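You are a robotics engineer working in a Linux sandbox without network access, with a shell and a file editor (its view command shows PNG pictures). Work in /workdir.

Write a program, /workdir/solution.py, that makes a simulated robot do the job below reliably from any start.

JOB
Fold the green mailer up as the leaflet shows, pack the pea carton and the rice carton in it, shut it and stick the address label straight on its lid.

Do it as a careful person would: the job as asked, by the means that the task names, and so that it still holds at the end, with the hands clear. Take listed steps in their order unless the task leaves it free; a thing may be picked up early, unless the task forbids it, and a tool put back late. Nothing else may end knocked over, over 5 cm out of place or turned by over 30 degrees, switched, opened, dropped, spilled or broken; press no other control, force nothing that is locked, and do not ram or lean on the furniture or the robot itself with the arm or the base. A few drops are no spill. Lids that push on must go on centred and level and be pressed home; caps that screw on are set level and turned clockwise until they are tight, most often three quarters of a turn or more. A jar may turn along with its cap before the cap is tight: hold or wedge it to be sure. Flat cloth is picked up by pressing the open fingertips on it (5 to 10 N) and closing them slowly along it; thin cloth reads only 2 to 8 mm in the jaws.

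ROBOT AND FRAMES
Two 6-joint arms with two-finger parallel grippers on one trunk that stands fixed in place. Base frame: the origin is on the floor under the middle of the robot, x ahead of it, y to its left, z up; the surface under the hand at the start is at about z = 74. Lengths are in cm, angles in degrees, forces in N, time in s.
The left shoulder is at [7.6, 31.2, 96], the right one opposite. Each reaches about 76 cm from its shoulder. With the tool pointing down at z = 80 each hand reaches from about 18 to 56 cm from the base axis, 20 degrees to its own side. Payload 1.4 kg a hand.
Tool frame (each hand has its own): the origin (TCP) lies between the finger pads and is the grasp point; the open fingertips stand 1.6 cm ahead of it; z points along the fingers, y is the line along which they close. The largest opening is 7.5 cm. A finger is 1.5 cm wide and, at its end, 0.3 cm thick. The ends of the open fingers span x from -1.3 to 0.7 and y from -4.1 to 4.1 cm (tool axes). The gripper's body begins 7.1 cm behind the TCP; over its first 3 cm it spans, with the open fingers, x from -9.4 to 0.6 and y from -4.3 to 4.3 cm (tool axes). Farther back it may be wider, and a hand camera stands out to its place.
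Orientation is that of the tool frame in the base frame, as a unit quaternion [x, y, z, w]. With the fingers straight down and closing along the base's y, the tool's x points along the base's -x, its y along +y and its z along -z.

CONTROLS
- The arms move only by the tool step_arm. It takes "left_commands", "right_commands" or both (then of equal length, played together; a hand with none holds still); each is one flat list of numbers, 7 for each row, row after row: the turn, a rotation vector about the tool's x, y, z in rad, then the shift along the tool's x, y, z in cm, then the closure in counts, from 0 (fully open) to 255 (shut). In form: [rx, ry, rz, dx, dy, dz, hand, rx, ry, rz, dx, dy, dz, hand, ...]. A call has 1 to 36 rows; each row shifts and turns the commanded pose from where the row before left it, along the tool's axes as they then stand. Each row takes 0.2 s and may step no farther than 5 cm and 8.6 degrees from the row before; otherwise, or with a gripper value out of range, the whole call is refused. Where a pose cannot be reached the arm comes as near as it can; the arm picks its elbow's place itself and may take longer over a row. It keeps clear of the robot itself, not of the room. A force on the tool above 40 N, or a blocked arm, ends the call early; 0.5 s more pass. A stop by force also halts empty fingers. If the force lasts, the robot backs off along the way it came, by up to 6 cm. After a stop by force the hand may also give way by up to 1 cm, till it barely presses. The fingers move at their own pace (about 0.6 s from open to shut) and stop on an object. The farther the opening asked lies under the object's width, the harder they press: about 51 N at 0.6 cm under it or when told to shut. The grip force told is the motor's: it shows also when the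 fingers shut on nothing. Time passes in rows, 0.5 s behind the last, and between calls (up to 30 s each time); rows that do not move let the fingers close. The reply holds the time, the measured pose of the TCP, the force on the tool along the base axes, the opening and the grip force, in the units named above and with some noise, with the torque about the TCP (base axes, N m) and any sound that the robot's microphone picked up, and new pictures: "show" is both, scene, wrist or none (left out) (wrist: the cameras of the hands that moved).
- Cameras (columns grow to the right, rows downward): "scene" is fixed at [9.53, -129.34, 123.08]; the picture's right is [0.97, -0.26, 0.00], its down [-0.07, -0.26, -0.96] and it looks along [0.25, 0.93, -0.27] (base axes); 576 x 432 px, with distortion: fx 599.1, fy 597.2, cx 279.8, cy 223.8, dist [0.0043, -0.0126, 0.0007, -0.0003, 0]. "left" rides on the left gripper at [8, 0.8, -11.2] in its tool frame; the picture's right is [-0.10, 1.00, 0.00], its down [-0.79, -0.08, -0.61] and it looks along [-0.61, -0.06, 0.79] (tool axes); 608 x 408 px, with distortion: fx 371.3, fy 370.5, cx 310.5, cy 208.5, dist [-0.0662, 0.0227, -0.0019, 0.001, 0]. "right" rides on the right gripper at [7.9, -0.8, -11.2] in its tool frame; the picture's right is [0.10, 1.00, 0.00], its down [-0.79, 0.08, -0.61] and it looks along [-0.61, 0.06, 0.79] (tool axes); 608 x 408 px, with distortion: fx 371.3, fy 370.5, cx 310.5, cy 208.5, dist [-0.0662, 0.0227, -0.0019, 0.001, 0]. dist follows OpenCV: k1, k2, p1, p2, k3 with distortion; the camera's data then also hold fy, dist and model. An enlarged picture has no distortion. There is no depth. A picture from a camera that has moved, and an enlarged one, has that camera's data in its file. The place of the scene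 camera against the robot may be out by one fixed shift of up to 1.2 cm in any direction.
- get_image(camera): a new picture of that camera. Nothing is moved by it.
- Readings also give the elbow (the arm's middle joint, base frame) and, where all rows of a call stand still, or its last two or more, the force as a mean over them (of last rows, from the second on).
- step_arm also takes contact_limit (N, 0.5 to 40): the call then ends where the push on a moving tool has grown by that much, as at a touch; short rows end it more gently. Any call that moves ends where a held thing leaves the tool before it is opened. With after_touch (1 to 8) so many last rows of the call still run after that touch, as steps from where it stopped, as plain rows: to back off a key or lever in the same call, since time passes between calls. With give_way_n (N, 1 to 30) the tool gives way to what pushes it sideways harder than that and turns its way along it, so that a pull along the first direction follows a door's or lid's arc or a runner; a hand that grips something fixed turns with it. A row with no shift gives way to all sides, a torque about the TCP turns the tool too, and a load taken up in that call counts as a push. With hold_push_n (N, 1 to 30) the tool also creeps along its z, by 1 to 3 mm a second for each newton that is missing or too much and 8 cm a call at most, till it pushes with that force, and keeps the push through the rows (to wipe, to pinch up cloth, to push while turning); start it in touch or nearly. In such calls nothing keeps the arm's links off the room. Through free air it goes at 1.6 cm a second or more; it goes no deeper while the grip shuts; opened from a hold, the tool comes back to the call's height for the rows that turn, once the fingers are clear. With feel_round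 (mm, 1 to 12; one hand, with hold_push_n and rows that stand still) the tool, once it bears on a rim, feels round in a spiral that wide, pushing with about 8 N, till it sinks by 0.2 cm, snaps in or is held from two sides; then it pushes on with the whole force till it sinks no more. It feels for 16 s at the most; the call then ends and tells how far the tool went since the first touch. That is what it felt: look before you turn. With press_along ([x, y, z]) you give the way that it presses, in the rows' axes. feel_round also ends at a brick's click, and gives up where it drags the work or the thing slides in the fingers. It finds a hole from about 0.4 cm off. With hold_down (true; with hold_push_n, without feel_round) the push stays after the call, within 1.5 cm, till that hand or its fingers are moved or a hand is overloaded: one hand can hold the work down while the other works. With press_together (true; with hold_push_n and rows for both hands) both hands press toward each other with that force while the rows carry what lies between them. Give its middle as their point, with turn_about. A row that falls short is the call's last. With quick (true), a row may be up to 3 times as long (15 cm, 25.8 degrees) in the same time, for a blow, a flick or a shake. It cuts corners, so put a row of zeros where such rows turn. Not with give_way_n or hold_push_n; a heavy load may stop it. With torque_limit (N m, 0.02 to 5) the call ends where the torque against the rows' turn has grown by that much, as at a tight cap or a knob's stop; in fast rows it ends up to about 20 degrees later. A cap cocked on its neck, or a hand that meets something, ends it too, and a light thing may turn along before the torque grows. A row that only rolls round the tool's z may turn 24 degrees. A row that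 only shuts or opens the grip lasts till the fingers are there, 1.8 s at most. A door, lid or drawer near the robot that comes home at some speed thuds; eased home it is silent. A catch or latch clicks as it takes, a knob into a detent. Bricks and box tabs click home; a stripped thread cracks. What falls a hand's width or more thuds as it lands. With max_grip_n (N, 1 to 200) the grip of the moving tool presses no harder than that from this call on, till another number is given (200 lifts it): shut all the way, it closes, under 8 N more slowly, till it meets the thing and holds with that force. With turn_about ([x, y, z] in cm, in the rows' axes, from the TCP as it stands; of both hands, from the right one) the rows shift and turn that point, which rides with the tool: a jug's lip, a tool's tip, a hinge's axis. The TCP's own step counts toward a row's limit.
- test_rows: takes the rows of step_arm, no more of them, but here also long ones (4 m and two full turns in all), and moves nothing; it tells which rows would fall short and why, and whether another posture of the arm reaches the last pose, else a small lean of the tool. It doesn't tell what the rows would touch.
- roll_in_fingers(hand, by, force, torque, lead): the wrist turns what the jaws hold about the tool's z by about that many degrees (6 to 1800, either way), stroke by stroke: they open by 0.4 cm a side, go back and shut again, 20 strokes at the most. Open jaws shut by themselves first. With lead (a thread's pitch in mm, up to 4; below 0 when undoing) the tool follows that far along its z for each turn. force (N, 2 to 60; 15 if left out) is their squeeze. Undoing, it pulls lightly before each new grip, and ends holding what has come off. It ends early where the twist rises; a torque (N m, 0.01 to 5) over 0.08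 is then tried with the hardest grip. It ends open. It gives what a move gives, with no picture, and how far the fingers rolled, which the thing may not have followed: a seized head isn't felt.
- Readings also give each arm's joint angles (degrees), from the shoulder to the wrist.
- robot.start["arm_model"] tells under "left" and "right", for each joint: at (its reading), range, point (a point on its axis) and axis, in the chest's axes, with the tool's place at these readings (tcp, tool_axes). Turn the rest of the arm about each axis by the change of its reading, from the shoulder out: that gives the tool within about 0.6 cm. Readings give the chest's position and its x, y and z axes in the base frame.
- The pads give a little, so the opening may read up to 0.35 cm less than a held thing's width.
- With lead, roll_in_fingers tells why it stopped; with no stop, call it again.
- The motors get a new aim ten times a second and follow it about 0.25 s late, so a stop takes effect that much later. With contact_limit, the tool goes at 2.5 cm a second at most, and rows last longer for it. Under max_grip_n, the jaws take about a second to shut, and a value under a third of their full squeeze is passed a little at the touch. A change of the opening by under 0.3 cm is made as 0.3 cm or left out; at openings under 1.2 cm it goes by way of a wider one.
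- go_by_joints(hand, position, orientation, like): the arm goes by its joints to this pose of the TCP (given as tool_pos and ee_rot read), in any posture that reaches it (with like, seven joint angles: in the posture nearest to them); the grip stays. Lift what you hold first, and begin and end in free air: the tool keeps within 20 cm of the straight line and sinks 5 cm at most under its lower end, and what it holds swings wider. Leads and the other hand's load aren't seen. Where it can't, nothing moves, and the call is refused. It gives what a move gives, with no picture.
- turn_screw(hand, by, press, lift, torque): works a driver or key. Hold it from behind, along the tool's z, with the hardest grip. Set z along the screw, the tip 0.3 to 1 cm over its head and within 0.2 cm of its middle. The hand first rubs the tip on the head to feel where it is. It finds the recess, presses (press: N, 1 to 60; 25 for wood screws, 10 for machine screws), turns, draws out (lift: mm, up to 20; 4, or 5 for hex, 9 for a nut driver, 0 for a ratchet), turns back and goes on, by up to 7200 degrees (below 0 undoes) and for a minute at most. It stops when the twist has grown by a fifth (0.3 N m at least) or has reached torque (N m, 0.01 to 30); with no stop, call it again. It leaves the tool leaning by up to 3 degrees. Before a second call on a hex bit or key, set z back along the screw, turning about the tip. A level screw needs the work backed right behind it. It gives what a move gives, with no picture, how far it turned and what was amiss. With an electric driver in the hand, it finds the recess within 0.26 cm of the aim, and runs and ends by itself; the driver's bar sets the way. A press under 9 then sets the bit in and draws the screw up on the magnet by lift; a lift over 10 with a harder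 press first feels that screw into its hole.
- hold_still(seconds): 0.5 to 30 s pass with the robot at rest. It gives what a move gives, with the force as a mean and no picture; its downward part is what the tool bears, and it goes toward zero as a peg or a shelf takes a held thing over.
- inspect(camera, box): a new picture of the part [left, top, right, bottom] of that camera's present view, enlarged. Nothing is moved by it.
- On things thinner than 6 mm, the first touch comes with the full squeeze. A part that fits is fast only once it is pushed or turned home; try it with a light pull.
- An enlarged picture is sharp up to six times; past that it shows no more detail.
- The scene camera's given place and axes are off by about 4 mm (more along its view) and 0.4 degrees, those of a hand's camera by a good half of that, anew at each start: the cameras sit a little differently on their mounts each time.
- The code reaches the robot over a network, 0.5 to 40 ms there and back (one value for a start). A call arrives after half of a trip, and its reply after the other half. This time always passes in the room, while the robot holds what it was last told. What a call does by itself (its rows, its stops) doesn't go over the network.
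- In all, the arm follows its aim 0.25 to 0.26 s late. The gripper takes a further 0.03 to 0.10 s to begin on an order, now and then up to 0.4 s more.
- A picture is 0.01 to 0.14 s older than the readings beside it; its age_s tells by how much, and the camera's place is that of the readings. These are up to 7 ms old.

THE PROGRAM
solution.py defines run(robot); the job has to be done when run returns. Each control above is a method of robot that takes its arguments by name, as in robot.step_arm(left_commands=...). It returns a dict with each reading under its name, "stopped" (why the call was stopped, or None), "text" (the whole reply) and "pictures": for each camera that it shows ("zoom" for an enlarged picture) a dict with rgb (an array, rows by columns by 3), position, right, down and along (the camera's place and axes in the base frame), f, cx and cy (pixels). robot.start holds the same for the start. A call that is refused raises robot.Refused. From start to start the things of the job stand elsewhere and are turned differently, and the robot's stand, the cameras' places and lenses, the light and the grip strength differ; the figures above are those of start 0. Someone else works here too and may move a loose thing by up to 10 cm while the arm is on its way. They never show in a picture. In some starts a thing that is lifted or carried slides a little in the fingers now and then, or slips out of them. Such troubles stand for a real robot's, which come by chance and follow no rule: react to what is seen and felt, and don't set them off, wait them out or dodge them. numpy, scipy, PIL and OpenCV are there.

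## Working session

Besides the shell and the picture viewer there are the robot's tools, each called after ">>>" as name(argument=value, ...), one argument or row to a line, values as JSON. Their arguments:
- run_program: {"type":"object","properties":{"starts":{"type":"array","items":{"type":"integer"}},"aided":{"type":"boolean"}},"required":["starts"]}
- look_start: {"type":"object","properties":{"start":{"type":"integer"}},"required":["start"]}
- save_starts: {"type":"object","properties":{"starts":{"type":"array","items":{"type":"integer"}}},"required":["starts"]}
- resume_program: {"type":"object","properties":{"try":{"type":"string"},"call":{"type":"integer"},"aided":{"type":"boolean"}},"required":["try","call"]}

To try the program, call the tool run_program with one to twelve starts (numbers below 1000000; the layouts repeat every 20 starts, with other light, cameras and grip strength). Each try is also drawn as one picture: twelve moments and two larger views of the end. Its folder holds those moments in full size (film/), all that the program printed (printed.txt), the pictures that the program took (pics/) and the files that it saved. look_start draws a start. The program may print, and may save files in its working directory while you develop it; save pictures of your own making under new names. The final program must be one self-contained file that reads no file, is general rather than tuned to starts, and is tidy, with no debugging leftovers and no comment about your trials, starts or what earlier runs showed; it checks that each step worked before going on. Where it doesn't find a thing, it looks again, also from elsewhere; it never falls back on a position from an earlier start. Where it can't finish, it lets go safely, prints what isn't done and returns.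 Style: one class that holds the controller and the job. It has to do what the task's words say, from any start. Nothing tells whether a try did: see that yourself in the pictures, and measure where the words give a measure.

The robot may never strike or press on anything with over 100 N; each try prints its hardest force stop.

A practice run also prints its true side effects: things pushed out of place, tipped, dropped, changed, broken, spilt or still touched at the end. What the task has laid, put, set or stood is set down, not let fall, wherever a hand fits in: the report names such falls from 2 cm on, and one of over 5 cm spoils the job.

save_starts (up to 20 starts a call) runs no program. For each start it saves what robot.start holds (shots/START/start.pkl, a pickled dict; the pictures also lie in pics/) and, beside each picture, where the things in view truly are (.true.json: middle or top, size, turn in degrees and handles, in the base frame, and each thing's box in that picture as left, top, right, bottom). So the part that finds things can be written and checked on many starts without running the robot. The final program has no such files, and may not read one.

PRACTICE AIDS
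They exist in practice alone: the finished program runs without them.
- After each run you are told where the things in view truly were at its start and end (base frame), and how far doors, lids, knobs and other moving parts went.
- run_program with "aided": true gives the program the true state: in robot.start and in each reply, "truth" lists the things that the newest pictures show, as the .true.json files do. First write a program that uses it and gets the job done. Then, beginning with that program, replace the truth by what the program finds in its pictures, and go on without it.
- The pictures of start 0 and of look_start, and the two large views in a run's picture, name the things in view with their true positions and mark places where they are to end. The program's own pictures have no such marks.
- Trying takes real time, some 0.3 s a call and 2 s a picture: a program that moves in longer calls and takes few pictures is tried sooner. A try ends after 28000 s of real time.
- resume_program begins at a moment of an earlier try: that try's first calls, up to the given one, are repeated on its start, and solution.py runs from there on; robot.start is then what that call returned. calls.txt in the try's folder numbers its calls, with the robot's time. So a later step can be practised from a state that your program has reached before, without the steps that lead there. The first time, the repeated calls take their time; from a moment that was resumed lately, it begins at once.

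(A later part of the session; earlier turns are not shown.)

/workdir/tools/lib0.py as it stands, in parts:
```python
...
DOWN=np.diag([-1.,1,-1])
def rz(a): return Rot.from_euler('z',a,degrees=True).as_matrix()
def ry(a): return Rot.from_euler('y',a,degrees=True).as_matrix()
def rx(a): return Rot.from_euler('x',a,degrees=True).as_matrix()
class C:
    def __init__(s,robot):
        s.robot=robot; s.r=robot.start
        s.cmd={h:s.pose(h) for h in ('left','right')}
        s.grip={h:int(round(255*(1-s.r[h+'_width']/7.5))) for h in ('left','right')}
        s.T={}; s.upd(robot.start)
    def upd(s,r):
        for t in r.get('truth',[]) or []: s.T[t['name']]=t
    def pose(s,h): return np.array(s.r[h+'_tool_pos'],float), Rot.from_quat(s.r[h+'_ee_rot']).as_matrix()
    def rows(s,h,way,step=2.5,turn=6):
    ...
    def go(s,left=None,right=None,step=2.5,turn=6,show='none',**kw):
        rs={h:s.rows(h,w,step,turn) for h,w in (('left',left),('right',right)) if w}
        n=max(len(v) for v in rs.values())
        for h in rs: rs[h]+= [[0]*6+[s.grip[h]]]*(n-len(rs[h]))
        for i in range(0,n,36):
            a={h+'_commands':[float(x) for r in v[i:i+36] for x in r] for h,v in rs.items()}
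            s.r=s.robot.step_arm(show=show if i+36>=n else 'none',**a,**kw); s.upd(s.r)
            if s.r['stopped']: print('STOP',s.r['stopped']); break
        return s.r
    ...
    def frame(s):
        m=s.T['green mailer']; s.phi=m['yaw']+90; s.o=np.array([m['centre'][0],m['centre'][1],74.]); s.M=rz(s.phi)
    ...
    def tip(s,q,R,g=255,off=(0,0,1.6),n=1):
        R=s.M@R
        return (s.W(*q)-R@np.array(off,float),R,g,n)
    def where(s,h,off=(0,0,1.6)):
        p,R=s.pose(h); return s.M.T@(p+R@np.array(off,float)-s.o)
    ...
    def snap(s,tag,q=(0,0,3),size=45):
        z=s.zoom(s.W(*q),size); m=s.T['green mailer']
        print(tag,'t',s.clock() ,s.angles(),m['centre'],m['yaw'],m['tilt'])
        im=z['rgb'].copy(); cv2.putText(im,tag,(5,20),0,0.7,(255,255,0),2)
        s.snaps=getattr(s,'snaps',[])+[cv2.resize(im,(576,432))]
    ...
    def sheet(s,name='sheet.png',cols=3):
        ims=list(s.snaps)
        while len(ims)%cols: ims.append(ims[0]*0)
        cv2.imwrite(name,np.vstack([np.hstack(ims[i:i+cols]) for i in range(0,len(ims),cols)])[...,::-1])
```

>>> run_program(
  starts=[17],
  aided=true,
)

```text
start 17: the program ran to its end; ended at 13 s after 15 calls; force stops 0; side effects: none; picture: runs/005_start17/film.png
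truly, at the start (base frame, cm): green mailer middle [38.5, -10.5, 74.1], turned -77.0 degrees; pea carton middle [37.9, 25.3, 76.3], turned -81.0 degrees; green mailer inside top [38.9, -10.4, 74.3], turned -77.0 degrees; rice carton middle [48.9, 26.4, 76.3], turned -88.0 degrees; address label middle [38.2, -43.4, 82.4], turned -81.0 degrees; green mailer left inner wall middle [34.2, 8.0, 74.1], turned to 0.0 degrees (shut 90.0, open 0.0); green mailer left wall top middle [34.9, 5.1, 74.1], turned to 0.0 degrees (shut 90.0, open 0.0); green mailer left outer wall middle [35.6, 2.2, 74.1], turned to 0.0 degrees (shut 90.0, open 0.0); green mailer left front ear middle [27.2, 0.0, 74.1], turned to -0.0 degrees (shut 90.0, open 0.0); green mailer left back ear middle [44.1, 3.9, 74.1], turned to 0.0 degrees (shut 90.0, open 0.0); green mailer front wall middle [29.9, -12.4, 74.1], turned to 0.0 degrees (shut 90.0, open 0.0); green mailer right front ear middle [32.9, -24.8, 74.1], turned to -0.0 degrees (shut 90.0, open 0.0); parcel goods board middle [43.4, 25.8, 75.9], turned -84.0 degrees; green mailer left lid wing middle [53.2, 4.3, 74.1], turned to 0.0 degrees (shut 90.0, open 0.0); green mailer right outer wall middle [41.4, -23.1, 74.1], turned to 0.0 degrees (shut 90.0, open 0.0); green mailer back wall middle [47.1, -8.5, 74.1], turned to -0.0 degrees (shut 90.0, open 0.0)
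truly, at the end (base frame, cm): green mailer middle [38.5, -10.5, 74.1], turned -77.0 degrees; pea carton middle [37.9, 25.3, 76.3], turned -81.0 degrees; green mailer inside top [38.9, -10.4, 74.3], turned -77.0 degrees; rice carton middle [48.9, 26.4, 76.3], turned -88.0 degrees; address label middle [38.2, -43.4, 82.4], turned -81.0 degrees; green mailer left outer wall middle [35.6, 2.2, 74.1], turned to 0.0 degrees (shut 90.0, open 0.0); green mailer left wall top middle [34.9, 5.1, 74.1], turned to 0.0 degrees (shut 90.0, open 0.0); green mailer left front ear middle [27.2, 0.0, 74.1], turned to -0.0 degrees (shut 90.0, open 0.0); green mailer left back ear middle [44.1, 3.9, 74.1], turned to 0.0 degrees (shut 90.0, open 0.0); green mailer front wall middle [29.9, -12.4, 74.1], turned to 0.0 degrees (shut 90.0, open 0.0); green mailer back wall middle [47.1, -8.5, 74.1], turned to -0.0 degrees (shut 90.0, open 0.0); green mailer left inner wall middle [34.2, 8.0, 74.1], turned to 0.0 degrees (shut 90.0, open 0.0); green mailer right outer wall middle [41.4, -23.1, 74.1], turned to 0.0 degrees (shut 90.0, open 0.0); green mailer right wall top middle [42.1, -26.0, 74.1], turned to 0.0 degrees (shut 90.0, open 0.0); green mailer right front ear middle [32.9, -24.8, 74.1], turned to -0.0 degrees (shut 90.0, open 0.0); green mailer right inner wall middle [42.7, -28.9, 74.1], turned to 0.0 degrees (shut 90.0, open 0.0)
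truly, parts that move: green mailer left inner wall turns from 90 (shut) to 0 (open) degrees: 0 at the start, 0 to 0 on the way, 0 at the end; green mailer left wall top turns from 90 (shut) to 0 (open) degrees: 0 at the start, 0 to 0 on the way, 0 at the end; green mailer left outer wall turns from 90 (shut) to 0 (open) degrees: 0 at the start, 0 to 0 on the way, 0 at the end; green mailer left front ear turns from 90 (shut) to 0 (open) degrees: -0 at the start, -0 to -0 on the way, -0 at the end; green mailer left back ear turns from 90 (shut) to 0 (open) degrees: 0 at the start, 0 to 0 on the way, 0 at the end; green mailer front wall turns from 90 (shut) to 0 (open) degrees: 0 at the start, 0 to 0 on the way, 0 at the end; green mailer right front ear turns from 90 (shut) to 0 (open) degrees: -0 at the start, -0 to -0 on the way, -0 at the end; green mailer left lid wing turns from 90 (shut) to 0 (open) degrees: 0 at the start, 0 to 0 on the way, 0 at the end
[-0.16  7.37 16.16] [ -4.07 -17.2   17.51] 2.5
[-0.25  7.43 12.35] [3.8, -4.0, 0.5] [ -3.96 -17.84  15.32] [-1.6, 0.4, 1.1]
down t 3.6 {} [38.5, -10.5, 74.1] -77.0 0
-22 [ -3.93 -16.58  14.72] [5.2, -1.4, 1.2]
-21.3 [ -4.01 -15.86  14.32] [3.4, -0.2, -0.2]
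-20.6 [ -4.   -15.28  14.18] [4.0, -1.2, -0.6]
push t 7.6 {} [38.5, -10.5, 74.1] -77.0 0
0.5 [ -4.05 -14.92  14.69] [-0.4, -0.4, -2.5]
lift t 8.9 {} [38.5, -10.5, 74.1] -77.0 0
1.2 [ -3.97 -14.59  15.32] [0.2, -1.0, -1.9]
lift t 10.3 {} [38.5, -10.5, 74.1] -77.0 0
2.0 [ -3.92 -14.32  16.09] [-0.3, -0.1, -2.0]
lift t 11.6 {} [38.5, -10.5, 74.1] -77.0 0
in t 12.9 {} [38.5, -10.5, 74.1] -77.0 0
```

```bash
cd /workdir; cat runs/005_start17/calls.txt | head -5; ls runs/005_start17
```

```text
1 1.9 s step_arm
2 3.6 s step_arm
3 3.7 s inspect
4 5.0 s step_arm
5 6.3 s step_arm
calls.txt
film
film.png
pics
printed.txt
sheet.png
solution.py
```

View /workdir/runs/005_start17/film.png

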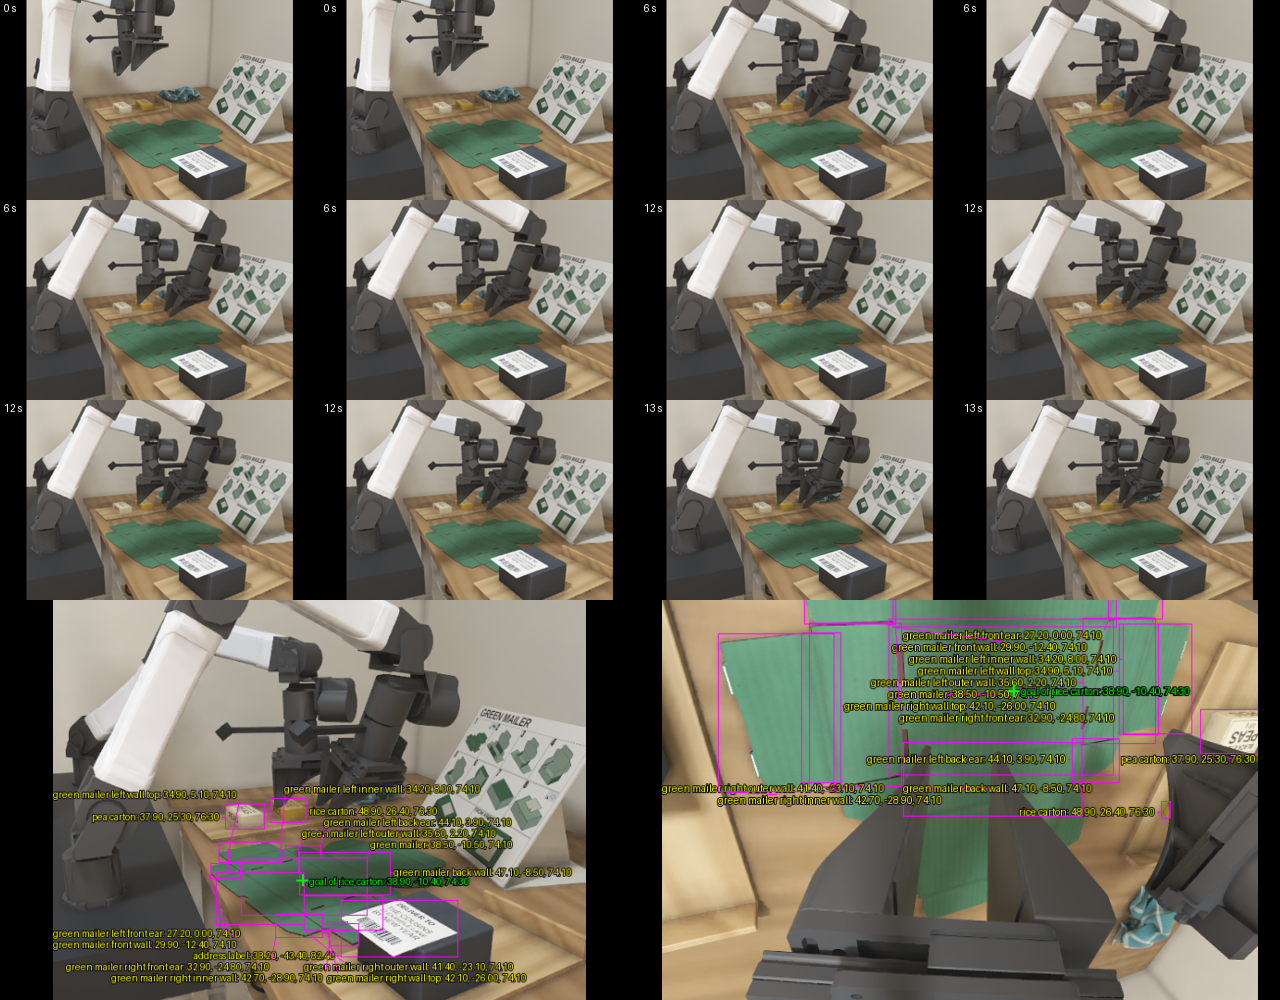

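```bash
cd /workdir; cat tools/lib0.py > solution.py; cat >> solution.py <<'EOF'
def run(robot):
    c=C(robot); c.frame()
    RL=rz(-30)@DOWN
    RR=rx(35)@DOWN
    g=170; off=(0,-1.25,1.6)
    cmd=dict(c.cmd)
    L=c.rows('left',[c.tip((0,5,15),RL),c.tip((0,2,2),RL)]); R=c.rows('right',[c.tip((0,-24,12),RR,g,off),c.tip((0,-23.5,2),RR,g,off)])
    f=lambda L:[float(x) for r in L for x in r]
    print(len(L),len(R))
    print(robot.test_rows(left_commands=f(L)))
    print(robot.test_rows(right_commands=f(R)))
    c.cmd=cmd
    c.go(left=[c.tip((0,5,15),RL),c.tip((0,2,2),RL)],right=[c.tip((0,-24,12),RR,g,off),c.tip((0,-23.5,2),RR,g,off)])
    print(c.r['text'])
EOF
```

```text
(no output)
```

>>> run_program(
  starts=[17],
  aided=true,
)

```text
start 17: the program ran to its end; ended at 2 s after 3 calls; force stops 0; side effects: none; picture: runs/006_start17/film.png
truly, at the start (base frame, cm): green mailer middle [38.5, -10.5, 74.1], turned -77.0 degrees; pea carton middle [37.9, 25.3, 76.3], turned -81.0 degrees; green mailer inside top [38.9, -10.4, 74.3], turned -77.0 degrees; rice carton middle [48.9, 26.4, 76.3], turned -88.0 degrees; address label middle [38.2, -43.4, 82.4], turned -81.0 degrees; green mailer left inner wall middle [34.2, 8.0, 74.1], turned to 0.0 degrees (shut 90.0, open 0.0); green mailer left wall top middle [34.9, 5.1, 74.1], turned to 0.0 degrees (shut 90.0, open 0.0); green mailer left outer wall middle [35.6, 2.2, 74.1], turned to 0.0 degrees (shut 90.0, open 0.0); green mailer left front ear middle [27.2, 0.0, 74.1], turned to -0.0 degrees (shut 90.0, open 0.0); green mailer left back ear middle [44.1, 3.9, 74.1], turned to 0.0 degrees (shut 90.0, open 0.0); green mailer front wall middle [29.9, -12.4, 74.1], turned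 to 0.0 degrees (shut 90.0, open 0.0); green mailer right front ear middle [32.9, -24.8, 74.1], turned to -0.0 degrees (shut 90.0, open 0.0); parcel goods board middle [43.4, 25.8, 75.9], turned -84.0 degrees; green mailer left lid wing middle [53.2, 4.3, 74.1], turned to 0.0 degrees (shut 90.0, open 0.0); green mailer right outer wall middle [41.4, -23.1, 74.1], turned to 0.0 degrees (shut 90.0, open 0.0); green mailer back wall middle [47.1, -8.5, 74.1], turned to -0.0 degrees (shut 90.0, open 0.0)
truly, at the end (base frame, cm): green mailer middle [38.5, -10.5, 74.1], turned -77.0 degrees; pea carton middle [37.9, 25.3, 76.3], turned -81.0 degrees; green mailer inside top [38.9, -10.4, 74.3], turned -77.0 degrees; rice carton middle [48.9, 26.4, 76.3], turned -88.0 degrees; address label middle [38.2, -43.4, 82.4], turned -81.0 degrees; green mailer left outer wall middle [35.6, 2.2, 74.1], turned to 0.0 degrees (shut 90.0, open 0.0); green mailer left wall top middle [34.9, 5.1, 74.1], turned to 0.0 degrees (shut 90.0, open 0.0); green mailer right wall top middle [42.1, -26.0, 74.1], turned to 0.0 degrees (shut 90.0, open 0.0); green mailer right inner wall middle [42.7, -28.9, 74.1], turned to 0.0 degrees (shut 90.0, open 0.0); green mailer right outer wall middle [41.4, -23.1, 74.1], turned to 0.0 degrees (shut 90.0, open 0.0); green mailer left front ear middle [27.2, 0.0, 74.1], turned to -0.0 degrees (shut 90.0, open 0.0); green mailer left back ear middle [44.1, 3.9, 74.1], turned to 0.0 degrees (shut 90.0, open 0.0); green mailer right front ear middle [32.9, -24.8, 74.1], turned to -0.0 degrees (shut 90.0, open 0.0); green mailer front wall middle [29.9, -12.4, 74.1], turned to 0.0 degrees (shut 90.0, open 0.0); green mailer back wall middle [47.1, -8.5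, 74.1], turned to -0.0 degrees (shut 90.0, open 0.0); green mailer left inner wall middle [34.2, 8.0, 74.1], turned to 0.0 degrees (shut 90.0, open 0.0)
truly, parts that move: green mailer left inner wall turns from 90 (shut) to 0 (open) degrees: 0 at the start, 0 to 0 on the way, 0 at the end; green mailer left wall top turns from 90 (shut) to 0 (open) degrees: 0 at the start, 0 to 0 on the way, 0 at the end; green mailer left outer wall turns from 90 (shut) to 0 (open) degrees: 0 at the start, 0 to 0 on the way, 0 at the end; green mailer left front ear turns from 90 (shut) to 0 (open) degrees: -0 at the start, -0 to -0 on the way, -0 at the end; green mailer left back ear turns from 90 (shut) to 0 (open) degrees: 0 at the start, 0 to 0 on the way, 0 at the end; green mailer front wall turns from 90 (shut) to 0 (open) degrees: 0 at the start, 0 to 0 on the way, 0 at the end; green mailer right front ear turns from 90 (shut) to 0 (open) degrees: -0 at the start, -0 to -0 on the way, -0 at the end; green mailer left lid wing turns from 90 (shut) to 0 (open) degrees: 0 at the start, 0 to 0 on the way, 0 at the end
re': [27.2, 0.0, 74.1], 'handles': [[27.1, 2.3, 74.1]], 'moves': 'turns', 'axis': [0.97, 0.22, 0.0], 'pivot': [27.6, -2.7, 74.1], 'now': -0.0, 'shut_open': [90.0, 0.0]}, {'name': 'green mailer left back ear', 'centre': [44.1, 3.9, 74.1], 'handles': [[43.2, 6.0, 74.1]], 'moves': 'turns', 'axis': [0.97, 0.22, 0.0], 'pivot': [44.9, 1.3, 74.1], 'now': 0.0, 'shut_open': [90.0, 0.0]}, {'name': 'green mailer front wall', 'centre': [29.9, -12.4, 74.1], 'moves': 'turns', 'axis': [-0.22, 0.97, 0.0], 'pivot': [32.5, -11.8, 74.1], 'now': 0.0, 'shut_open': [90.0, 0.0]}, {'name': 'green mailer right front ear', 'centre': [32.9, -24.8, 74.1], 'handles': [[33.8, -26.9, 74.1]],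 'moves': 'turns', 'axis': [-0.97, -0.22, 0.0], 'pivot': [32.1, -22.2, 74.1], 'now': -0.0, 'shut_open': [90.0, 0.0]}, {'name': 'parcel goods board', 'centre': [43.4, 25.8, 75.9], 'size': [17.0, 32.0, 3.9], 'yaw': -84.0, 'tilt': 0, 'foot_top_z': [74.0, 77.9]}, {'name': 'green mailer left lid wing', 'centre': [53.2, 4.3, 74.1], 'handles': [[54.1, 6.3, 74.1]], 'moves': 'turns', 'axis': [0.97, 0.22, 0.0], 'pivot': [53.3, 2.4, 74.1], 'now': 0.0, 'shut_open': [90.0, 0.0]}, {'name': 'green mailer right outer wall', 'centre': [41.4, -23.1, 74.1], 'moves': 'turns', 'axis': [-0.97, -0.22, 0.0], 'pivot': [40.8, -20.5, 74.1], 'now': 0.0, 'shut_open': [90.0, 0.0]}, {'name': 'green mailer back wall', 'centre': [47.1, -8.5, 74.1], 'moves': 'turns', 'axis': [0.22, -0.97, 0.0], 'pivot': [44.5, -9.1, 74.1], 'now': -0.0, 'shut_open': [90.0, 0.0]}], 'pictures': {}}
clock: 2.0
left_tool_pos: [36.58, -3.34, 91.74]
left_ee_rot: [0.124, 0.992, -0.001, 0.006]
left_wrist_force: [-1.8, 2.1, -0.1]
left_ft_torque: [0.02, -0.01, 0.05]
left_width: 0.0
left_grasp_force: 45.1
left_joint angles: [44.8, 56.7, 0.0, 35.0, 87.8, 90.4, 30.6]
left_elbow: [23.1, 13.11, 110.5]
left hand out of reach, approached as far as the arm can: row 7 (row 7: joint 4 at its end (1 is at the shoulder); short by 2.6 cm and 2.0 degrees)
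right_tool_pos: [38.36, -27.62, 93.49]
right_ee_rot: [-0.07, 0.979, 0.19, -0.016]
right_wrist_force: [-6.9, 1.7, -1.6]
right_ft_torque: [-0.1, -0.02, -0.05]
right_width: 2.5
right_grasp_force: 0.0
right_joint angles: [-4.8, 25.9, 0.0, 85.8, 73.7, 68.6, -13.9]
right_elbow: [19.48, -31.11, 119.7]
left joints allow a turn about the tool's z of: [0.0, -90.0]
right joints allow a turn about the tool's z of: [140.0, -100.0]
chest position: [-0.0, 0.01, 95.99]
chest axes: [[1.0, -0.0001, 0.0], [0.0001, 1.0, 0.0], [0.0, 0.0, 1.0]]
```

```bash
cd /workdir; cat > tools/kin.py <<'EOF'
import numpy as np
from scipy.spatial.transform import Rotation as Rot
def rot(axis,a):
    x,y,z=axis; c,s=np.cos(a),np.sin(a); C=1-c
    return np.array([[c+x*x*C,x*y*C-z*s,x*z*C+y*s],[y*x*C+z*s,c+y*y*C,y*z*C-x*s],[z*x*C-y*s,z*y*C+x*s,c+z*z*C]])
def logm(R):
    w=0.5*np.array([R[2,1]-R[1,2],R[0,2]-R[2,0],R[1,0]-R[0,1]]); s=np.linalg.norm(w); c=(np.trace(R)-1)/2
    if s<1e-7: return w if c>0 else Rot.from_matrix(R).as_rotvec()
    return w*np.arctan2(s,c)/s
class Arm:
    def __init__(s,start,h):
        m=start['arm_model'][h]; k=[0,1,3,4,5,6]; s.k=k
        c=np.array(start['chest position'])
        s.q0=np.radians(np.array(m['at'])[k]); s.rng=np.radians(np.array(m['range'])[k])
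        s.pt=np.array(m['point'])[k]+c; s.ax=np.array(m['axis'])[k]; s.ax/=np.linalg.norm(s.ax,axis=1)[:,None]
        s.tcp=np.array(m['tcp'])+c; s.R0=Rot.from_matrix(np.array(m['tool_axes']).T).as_matrix()
    def fk(s,q):
        R=np.eye(3); t=np.zeros(3); P=np.zeros((6,3)); A=np.zeros((6,3))
        for i in range(6):
            P[i]=R@s.pt[i]+t; A[i]=R@s.ax[i]
            Ri=rot(s.ax[i],q[i]-s.q0[i]); t=t+R@(s.pt[i]-Ri@s.pt[i]); R=R@Ri
        return R@s.tcp+t,R@s.R0,P,A
    def ik(s,p,R,q,it=40):
        q=q.copy()
        for _ in range(it):
            p1,R1,P,A=s.fk(q)
            e=np.r_[p-p1,15*logm(R@R1.T)]
            if e@e<1e-4: break
            J=np.vstack([np.cross(A,p1-P).T,15*A.T])
            dq=np.linalg.solve(J.T@J+1.0*np.eye(6),J.T@e)
            q=q+dq*min(1,0.4/np.abs(dq).max())
            q[2]=np.clip(q[2],-0.1,3.1)
        mar=np.degrees(np.minimum(q-s.rng[:,0],s.rng[:,1]-q))
        return q,np.sqrt(e@e),mar
EOF
cat > /tmp/t.py <<'EOF'
import sys; sys.path.insert(0,'tools')
from kin import *; from lib0 import *
st=pickle.load(open('shots/2/start.pkl','rb'))
A=Arm(st,'right'); B=Arm(st,'left')
p,R,P,Ax=A.fk(np.radians([9.1, 21.9, 91.7, 76.5, 105.1, 117.4])); print(p,Rot.from_matrix(R).as_quat(),'exp [40.08, -25.12, 91.77] [0.794, 0.588, -0.136, 0.078]')
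for a in (A,B):
    p,R,P,Ax=a.fk(np.radians([0,0,90,90,90,0])); print(p,R,P,Ax,sep='\n')
# reach along the radial direction for tip at table height
for tilt in (-30,-15,0,10,20,30,45,60,75,90):
  out=[]
  for yaw in (0,90):
    ok=[]
    q=A.q0
    for r in range(10,80):
        R=ry(-tilt)@rz(yaw)@DOWN
        tip=np.array([6+r,-30,74.3])
        q1,e,m=A.ik(tip-R[:,2]*1.6,R,q)
        if e<0.1:
            q=q1
            if m.min()>0: ok.append(r)
    out.append((min(ok),max(ok)) if ok else None)
  print(tilt,out)
EOF
python3 /tmp/t.py
```

```text
[ 40.04 -25.13  91.75] [ 0.79  0.59 -0.14  0.08] exp [40.08, -25.12, 91.77] [0.794, 0.588, -0.136, 0.078]
[ 28.09 -30.02 104.38]
[[-1.  0.  0.]
 [ 0.  1.  0.]
 [-0.  0. -1.]]
[[  5.99 -30.02  91.92]
 [  7.99 -30.02  96.01]
 [  7.99 -30.02 122.41]
 [ 32.48 -30.02 128.41]
 [ 36.44 -30.02 121.01]
 [ 32.49 -30.02 117.48]]
[[ 0.  0.  1.]
 [ 0.  1.  0.]
 [ 0.  1. -0.]
 [ 0.  1.  0.]
 [-1.  0. -0.]
 [ 0.  0. -1.]]
[ 28.09  29.98 104.38]
[[-1. -0. -0.]
 [-0.  1. -0.]
 [ 0. -0. -1.]]
[[  5.99  29.98  91.92]
 [  7.99  29.98  96.01]
 [  7.99  29.98 122.41]
 [ 32.49  29.98 128.41]
 [ 36.45  29.98 121.  ]
 [ 32.49  29.98 117.48]]
[[ 0.  0. -1.]
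 [-0.  1.  0.]
 [-0.  1.  0.]
 [-0.  1.  0.]
 [ 1.  0. -0.]
 [ 0.  0.  1.]]
-30 [(10, 35), (10, 38)]
-15 [(10, 42), (10, 46)]
0 [(10, 49), (10, 53)]
10 [(10, 53), (14, 57)]
20 [(15, 58), (18, 62)]
30 [(20, 62), (23, 66)]
45 [(26, 68), (28, 71)]
60 [None, (10, 74)]
75 [None, (10, 76)]
90 [None, (10, 18)]
```

```bash
cd /workdir; cat > tools/maps.py <<'EOF'
import pickle,numpy as np,cv2,json
def proj(c,P):
    d=P-c['position']; z=d@c['along']; x=(d@c['right'])/z; y=(d@c['down'])/z
    k1,k2,p1,p2,k3=c.get('dist',[0]*5); r2=x*x+y*y; f=1+k1*r2+k2*r2*r2
    return c['f']*(x*f+2*p1*x*y+p2*(r2+2*x*x))+c['cx'], c.get('fy',c['f'])*(y*f+p1*(r2+2*y*y)+2*p2*x*y)+c['cy'],z
S=3
ims=[]
for s in range(20):
    st=pickle.load(open(f'shots/{s}/start.pkl','rb'))
    X,Y=np.meshgrid(np.arange(100,0,-1/S),np.arange(70,-70,-1/S),indexing='ij')
    c=st['pictures']['scene']
    u,v,z=proj(c,np.stack([X,Y,X*0+74.1],-1))
    im=cv2.remap(c['rgb'],u.astype('f4'),v.astype('f4'),cv2.INTER_LINEAR)
    px=lambda x,y:(int((70-y)*S),int((100-x)*S))
    for y in (30,-30):
        cv2.circle(im,px(6,y),4,(255,0,0),-1); cv2.circle(im,px(6,y),50*S,(255,0,0),1)
    for x in (20,30,40): cv2.line(im,px(x,5),px(x,-5),(255,255,0))
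    T={}
    for cc in ['scene','left','right']:
        for t in json.load(open(f'shots/{s}/pics/000_{cc}.true.json'))['things']: T[t['name']]=t
    for n,t in T.items():
        if 'size' in t and 'centre' in t:
            a=np.radians(t['yaw']); e1=np.array([np.cos(a),np.sin(a)])*t['size'][0]/2; e2=np.array([-np.sin(a),np.cos(a)])*t['size'][1]/2; o=np.array(t['centre'][:2])
            cv2.polylines(im,[np.array([px(*(o+i*e1+j*e2)) for i,j in ((1,1),(1,-1),(-1,-1),(-1,1))])],True,(0,255,255))
    cv2.putText(im,str(s),(5,20),0,0.7,(255,255,0),2); ims.append(im)
cv2.imwrite('/tmp/a.png',np.vstack([np.hstack(ims[i:i+4]) for i in range(0,20,4)])[...,::-1])
EOF
python3 tools/maps.py
```

```text
(no output)
```

View /tmp/a.png

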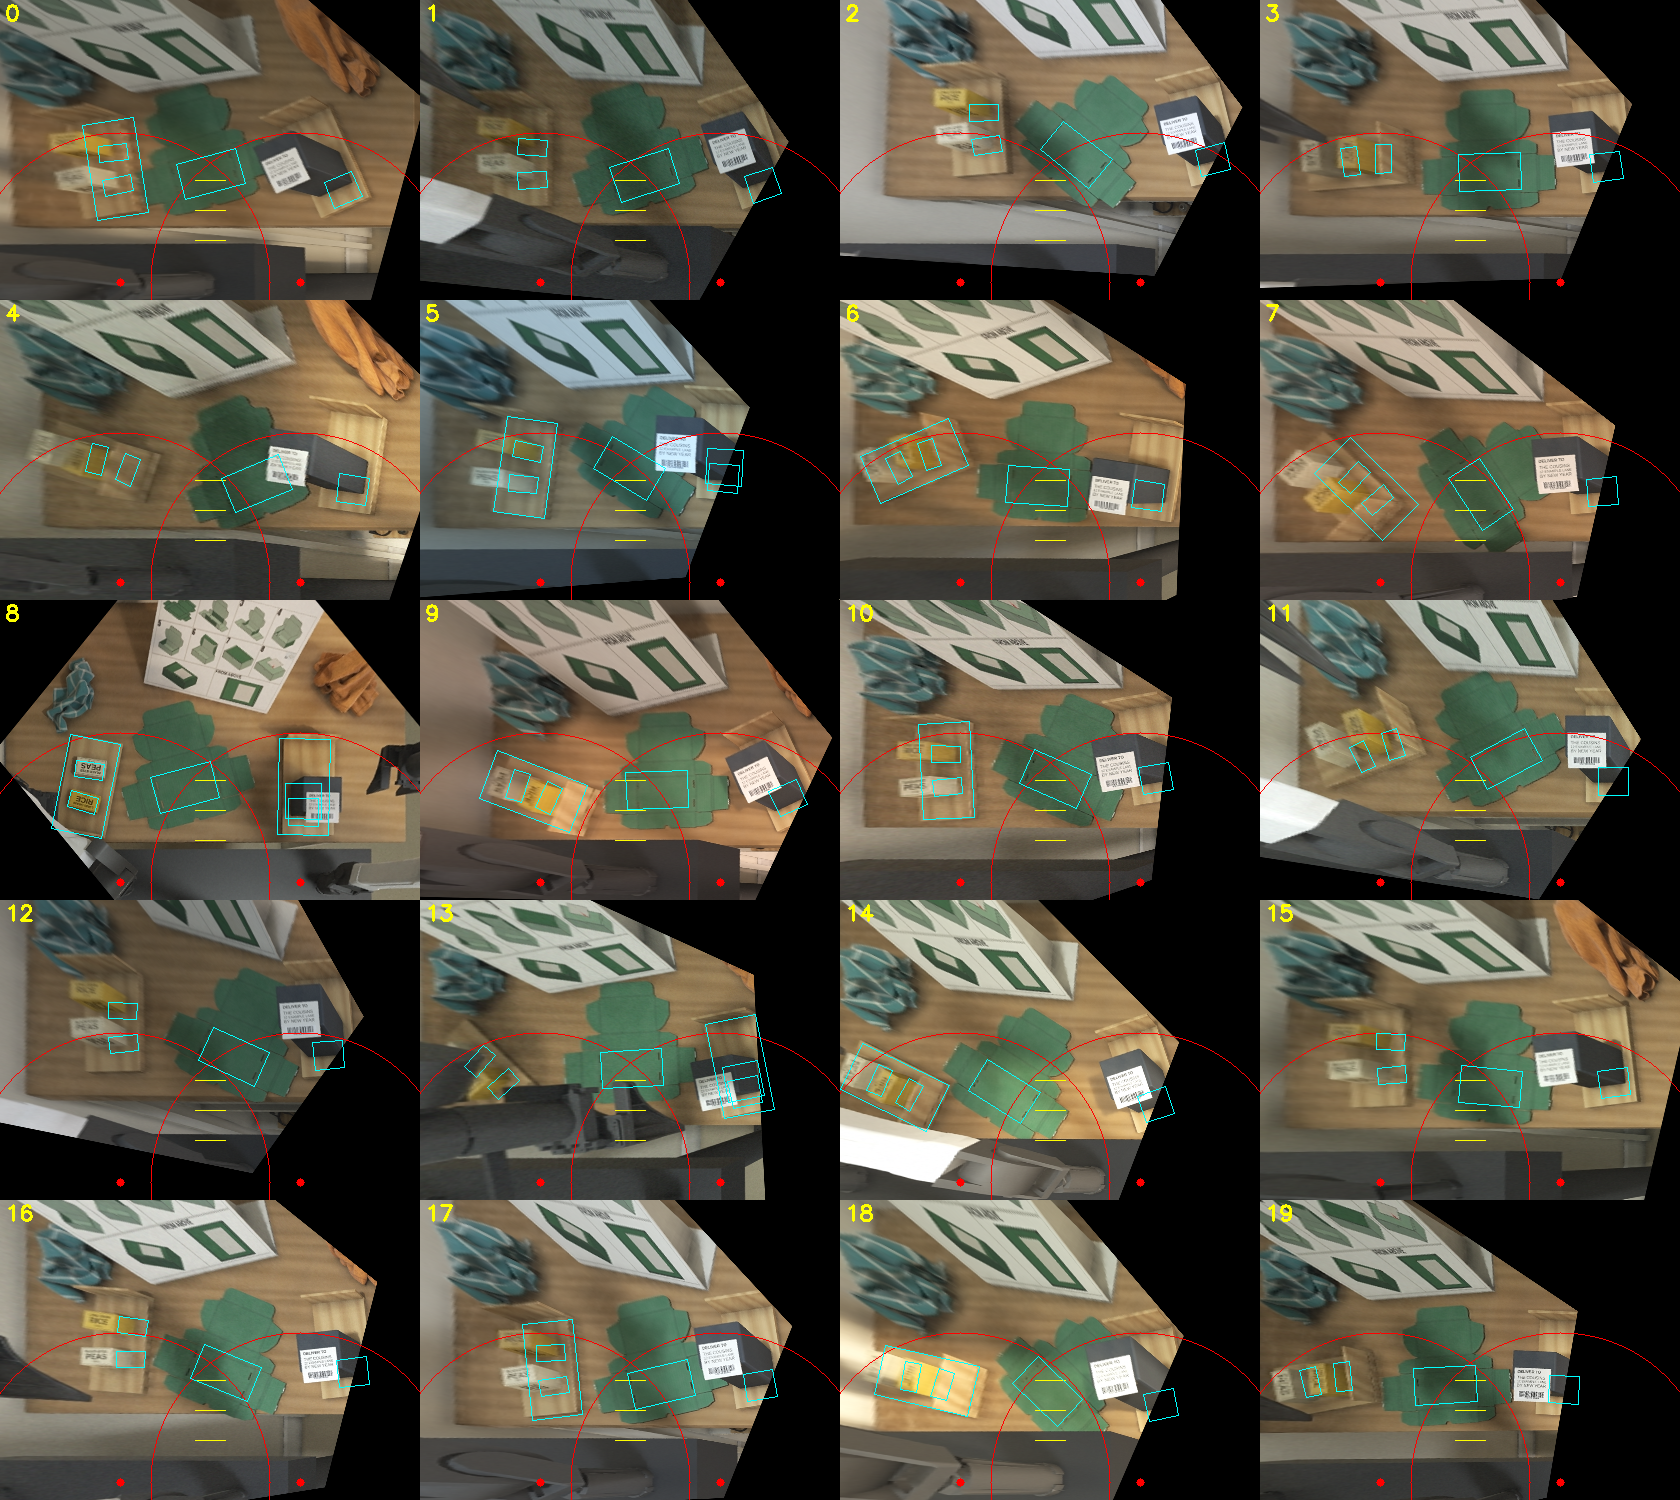

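```bash
cd /workdir; python3 - <<'EOF'
s=open('tools/lib0.py').read()
s=s.replace("class C:",open('tools/kin.py').read()+'''
def hand(az,tilt,yaw): return rz(az)@ry(-tilt)@rz(yaw-az)@DOWN
class C:''')
s=s.replace("s.T={}; s.upd(robot.start)","s.T={}; s.upd(robot.start); s.arm={h:Arm(robot.start,h) for h in s.cmd}; s.scene=robot.start['pictures']['scene']")
s=s.replace("            if s.r['stopped']: print('STOP',s.r['stopped']); break","""            bad=[l for l in s.r['text'].split('\\n') if 'reach' in l or 'short' in l or 'sound' in l or 'heard' in l or 'click' in l]
            if bad: print('   !!',bad)
            if s.r['stopped']:
                print('STOP',s.r['stopped']); s.cmd={h:s.pose(h) for h in s.cmd}; break""")
open('tools/lib1.py','w').write(s)
EOF
cat > tools/mk.sh <<'EOF'
#!/bin/bash
cat /workdir/tools/lib1.py - > /workdir/solution.py
EOF
chmod +x tools/mk.sh; tools/mk.sh <<'EOF'
def run(robot):
    c=C(robot); c.frame()
    RL=hand(-55,25,-50)
    RR=hand(90,35,0)
    g=170; off=(0,-1.25,1.6)
    c.go(left=[c.tip((0,5,15),RL),c.tip((0,3,2),RL)],right=[c.tip((0,-24,12),RR,g,off),c.tip((0,-23.5,2),RR,g,off)])
    print(c.where('left'),c.where('right',off),c.r['right_width'])
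    c.go(left=[c.tip((0,3,-1.0),RL,n=6)],right=[c.tip((0,-23.5,-0.6),RR,g,off,n=6)])
    print(c.where('left'),c.r['left_wrist_force'],c.where('right',off),c.r['right_wrist_force'])
    c.snap('down',(0,-19,2),18)
    for v in (-22,-21.3,-20.6):
        c.go(right=[c.tip((0,v,-0.5),RR,g,off,n=4)])
        print(v,c.where('right',off),c.r['right_wrist_force'])
    c.snap('push',(0,-19,2),18)
    for z in (0.5,1.2,2.0):
        c.go(right=[c.tip((0,-20.6+0.2*z,z),RR,g,off,n=4)])
        print(z,c.where('right',off),c.r['right_wrist_force'])
        c.snap('lift',(0,-19,2),18)
    c.go(right=[c.tip((0,-18,2),RR,g,off,n=4)])
    c.snap('in',(0,-19,2),25)
    c.sheet()
EOF
```

```text
(no output)
```

>>> run_program(
  starts=[9],
  aided=true,
)

```text
start 9: the program ran to its end; ended at 15 s after 15 calls; force stops 0; side effects: parcel is still touched; picture: runs/007_start9/film.png
truly, at the start (base frame, cm): green mailer middle [36.7, -9.1, 74.1], turned -88.0 degrees; pea carton middle [38.0, 37.3, 76.3], turned 162.0 degrees; green mailer inside top [37.1, -9.1, 74.3], turned -88.0 degrees; rice carton middle [34.1, 27.0, 76.3], turned 155.0 degrees; address label middle [34.0, -52.8, 82.4], turned -65.0 degrees; green mailer left inner wall middle [36.0, 9.8, 74.1], turned to 0.0 degrees (shut 90.0, open 0.0); green mailer left wall top middle [36.1, 6.9, 74.1], turned to 0.0 degrees (shut 90.0, open 0.0); green mailer left front ear middle [27.6, 3.3, 74.1], turned to -0.0 degrees (shut 90.0, open 0.0); green mailer left outer wall middle [36.2, 3.9, 74.1], turned to 0.0 degrees (shut 90.0, open 0.0); green mailer front wall middle [27.9, -9.4, 74.1], turned to 0.0 degrees (shut 90.0, open 0.0); green mailer right front ear middle [28.4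, -22.1, 74.1], turned to -0.0 degrees (shut 90.0, open 0.0); green mailer left back ear middle [44.9, 3.9, 74.1], turned to 0.0 degrees (shut 90.0, open 0.0); green mailer right outer wall middle [37.1, -22.1, 74.1], turned to 0.0 degrees (shut 90.0, open 0.0); green mailer right wall top middle [37.2, -25.1, 74.1], turned to 0.0 degrees (shut 90.0, open 0.0); parcel goods board middle [36.1, 32.2, 75.9], turned 159.0 degrees; green mailer right inner wall middle [37.3, -28.0, 74.1], turned to 0.0 degrees (shut 90.0, open 0.0)
truly, at the end (base frame, cm): green mailer middle [36.7, -9.2, 74.1], turned -88.0 degrees; pea carton middle [38.0, 37.3, 76.3], turned 162.0 degrees; green mailer inside top [37.1, -9.2, 74.3], turned -88.0 degrees; rice carton middle [34.1, 27.0, 76.3], turned 155.0 degrees; address label middle [34.0, -52.8, 82.4], turned -65.0 degrees; green mailer right inner wall middle [37.4, -28.1, 74.2], turned to -0.0 degrees (shut 90.0, open 0.0); green mailer right wall top middle [37.3, -25.2, 74.2], turned to -0.0 degrees (shut 90.0, open 0.0); green mailer right outer wall middle [37.2, -22.2, 74.2], turned to 0.1 degrees (shut 90.0, open 0.0); green mailer front wall middle [28.0, -9.5, 74.2], turned to 0.0 degrees (shut 90.0, open 0.0); green mailer back wall middle [45.6, -8.9, 74.1], turned to 0.0 degrees (shut 90.0, open 0.0); green mailer left outer wall middle [36.3, 3.8, 74.1], turned to 0.0 degrees (shut 90.0, open 0.0); green mailer right front ear middle [28.5, -22.2, 74.2], turned to 0.0 degrees (shut 90.0, open 0.0); green mailer right back ear middle [45.8, -21.6, 74.1], turned to 0.0 degrees (shut 90.0, open 0.0); green mailer left front ear middle [27.6, 3.2, 74.2], turned to 0.0 degrees (shut 90.0, open 0.0); green mailer left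 wall top middle [36.2, 6.8, 74.1], turned to -0.0 degrees (shut 90.0, open 0.0); green mailer left back ear middle [45.0, 3.8, 74.1], turned to 0.0 degrees (shut 90.0, open 0.0)
truly, parts that move: green mailer left inner wall turns from 90 (shut) to 0 (open) degrees: 0 at the start, 0 to 0 on the way, 0 at the end; green mailer left wall top turns from 90 (shut) to 0 (open) degrees: 0 at the start, 0 to 0 on the way, -0 at the end; green mailer left front ear turns from 90 (shut) to 0 (open) degrees: -0 at the start, -0 to -0 on the way, 0 at the end; green mailer left outer wall turns from 90 (shut) to 0 (open) degrees: 0 at the start, 0 to 0 on the way, 0 at the end; green mailer front wall turns from 90 (shut) to 0 (open) degrees: 0 at the start, 0 to 0 on the way, 0 at the end; green mailer right front ear turns from 90 (shut) to 0 (open) degrees: -0 at the start, -0 to -0 on the way, 0 at the end; green mailer left back ear turns from 90 (shut) to 0 (open) degrees: 0 at the start, 0 to 0 on the way, 0 at the end; green mailer right outer wall turns from 90 (shut) to 0 (open) degrees: 0 at the start, 0 to 0.1 on the way, 0.1 at the end
[0.31 2.88 2.65] [  0.2  -23.97   2.32] 2.45
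[0.3  2.69 0.42] [-0.2, 1.0, 4.3] [  0.19 -23.93   0.19] [-1.8, -0.3, 4.6]
down t 5.3 {} [36.7, -9.2, 74.1] -88.0 0
-22 [  0.39 -23.5    0.18] [2.8, -7.7, 4.8]
-21.3 [  0.53 -23.02   0.15] [1.8, -6.8, 5.4]
-20.6 [  0.68 -22.32   0.16] [1.4, -5.8, 5.1]
push t 9.3 {} [36.7, -9.2, 74.1] -88.0 0
0.5 [  0.28 -21.18   0.21] [3.7, -2.8, -0.3]
lift t 10.7 {} [36.7, -9.2, 74.1] -88.0 0
1.2 [  0.01 -20.84   0.7 ] [2.5, -1.7, -1.4]
lift t 12.1 {} [36.7, -9.2, 74.1] -88.0 0
2.0 [ -0.16 -20.62   1.5 ] [2.8, -1.5, -2.5]
lift t 13.4 {} [36.7, -9.2, 74.1] -88.0 0
in t 14.8 {} [36.7, -9.2, 74.1] -88.0 0
```

View /workdir/runs/007_start9/sheet.png

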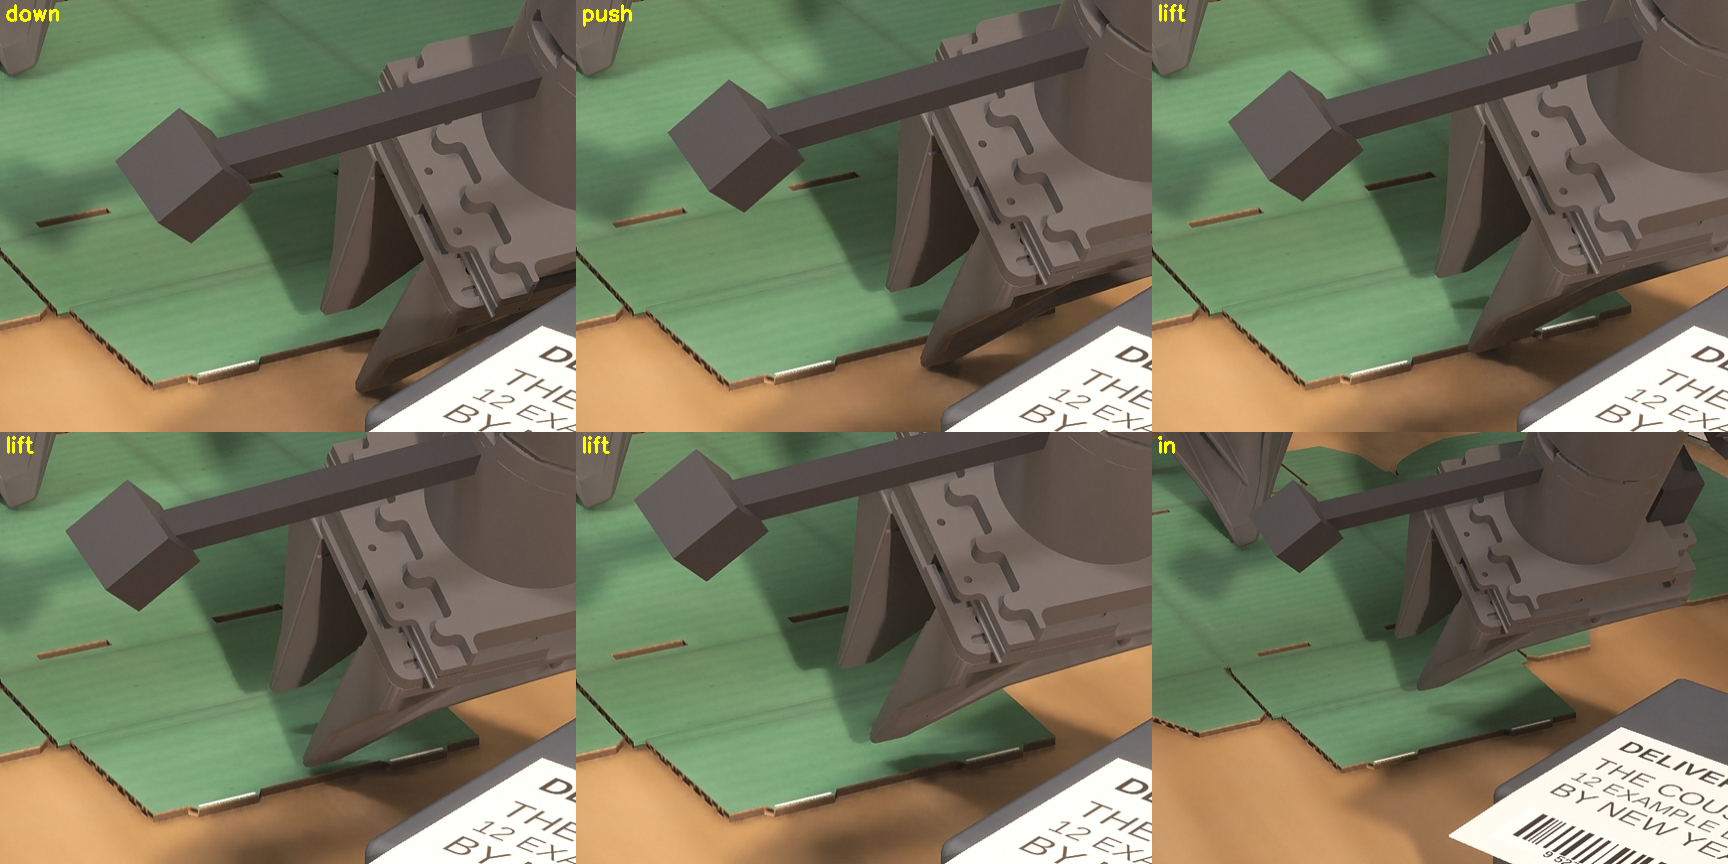

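```bash
cd /workdir; tools/mk.sh <<'EOF'
def run(robot):
    c=C(robot); c.frame()
    RL=hand(-55,25,-50)
    RR=hand(90,35,0)
    g=170; off=(0,-1.25,1.6)
    c.go(left=[c.tip((0,5,15),RL),c.tip((0,3,2),RL)],right=[c.tip((0,-24,12),RR,g,off),c.tip((0,-22.5,2),RR,g,off)])
    c.go(left=[c.tip((0,3,-2.5),RL,n=6)],right=[c.tip((0,-22.5,-0.5),RR,g,off,n=6)])
    print(c.where('left'),c.r['left_wrist_force'],c.where('right',off),c.r['right_wrist_force'])
    for v in (-21,-20,-19,-18.5):
        c.go(right=[c.tip((0,v,-0.5),RR,g,off,n=4)])
        print(v,c.where('right',off),c.r['right_wrist_force'])
    c.snap('push',(0,-19,2),18)
    for v,z in ((-18.5,0.3),(-18.5,1.0),(-18.3,2.0),(-17,3),(-14,4)):
        c.go(right=[c.tip((0,v,z),RR,g,off,n=4)])
        print(z,c.where('right',off),c.r['right_wrist_force'])
        c.snap('lift',(0,-19,2),18)
    c.sheet()
EOF
```

```text
(no output)
```

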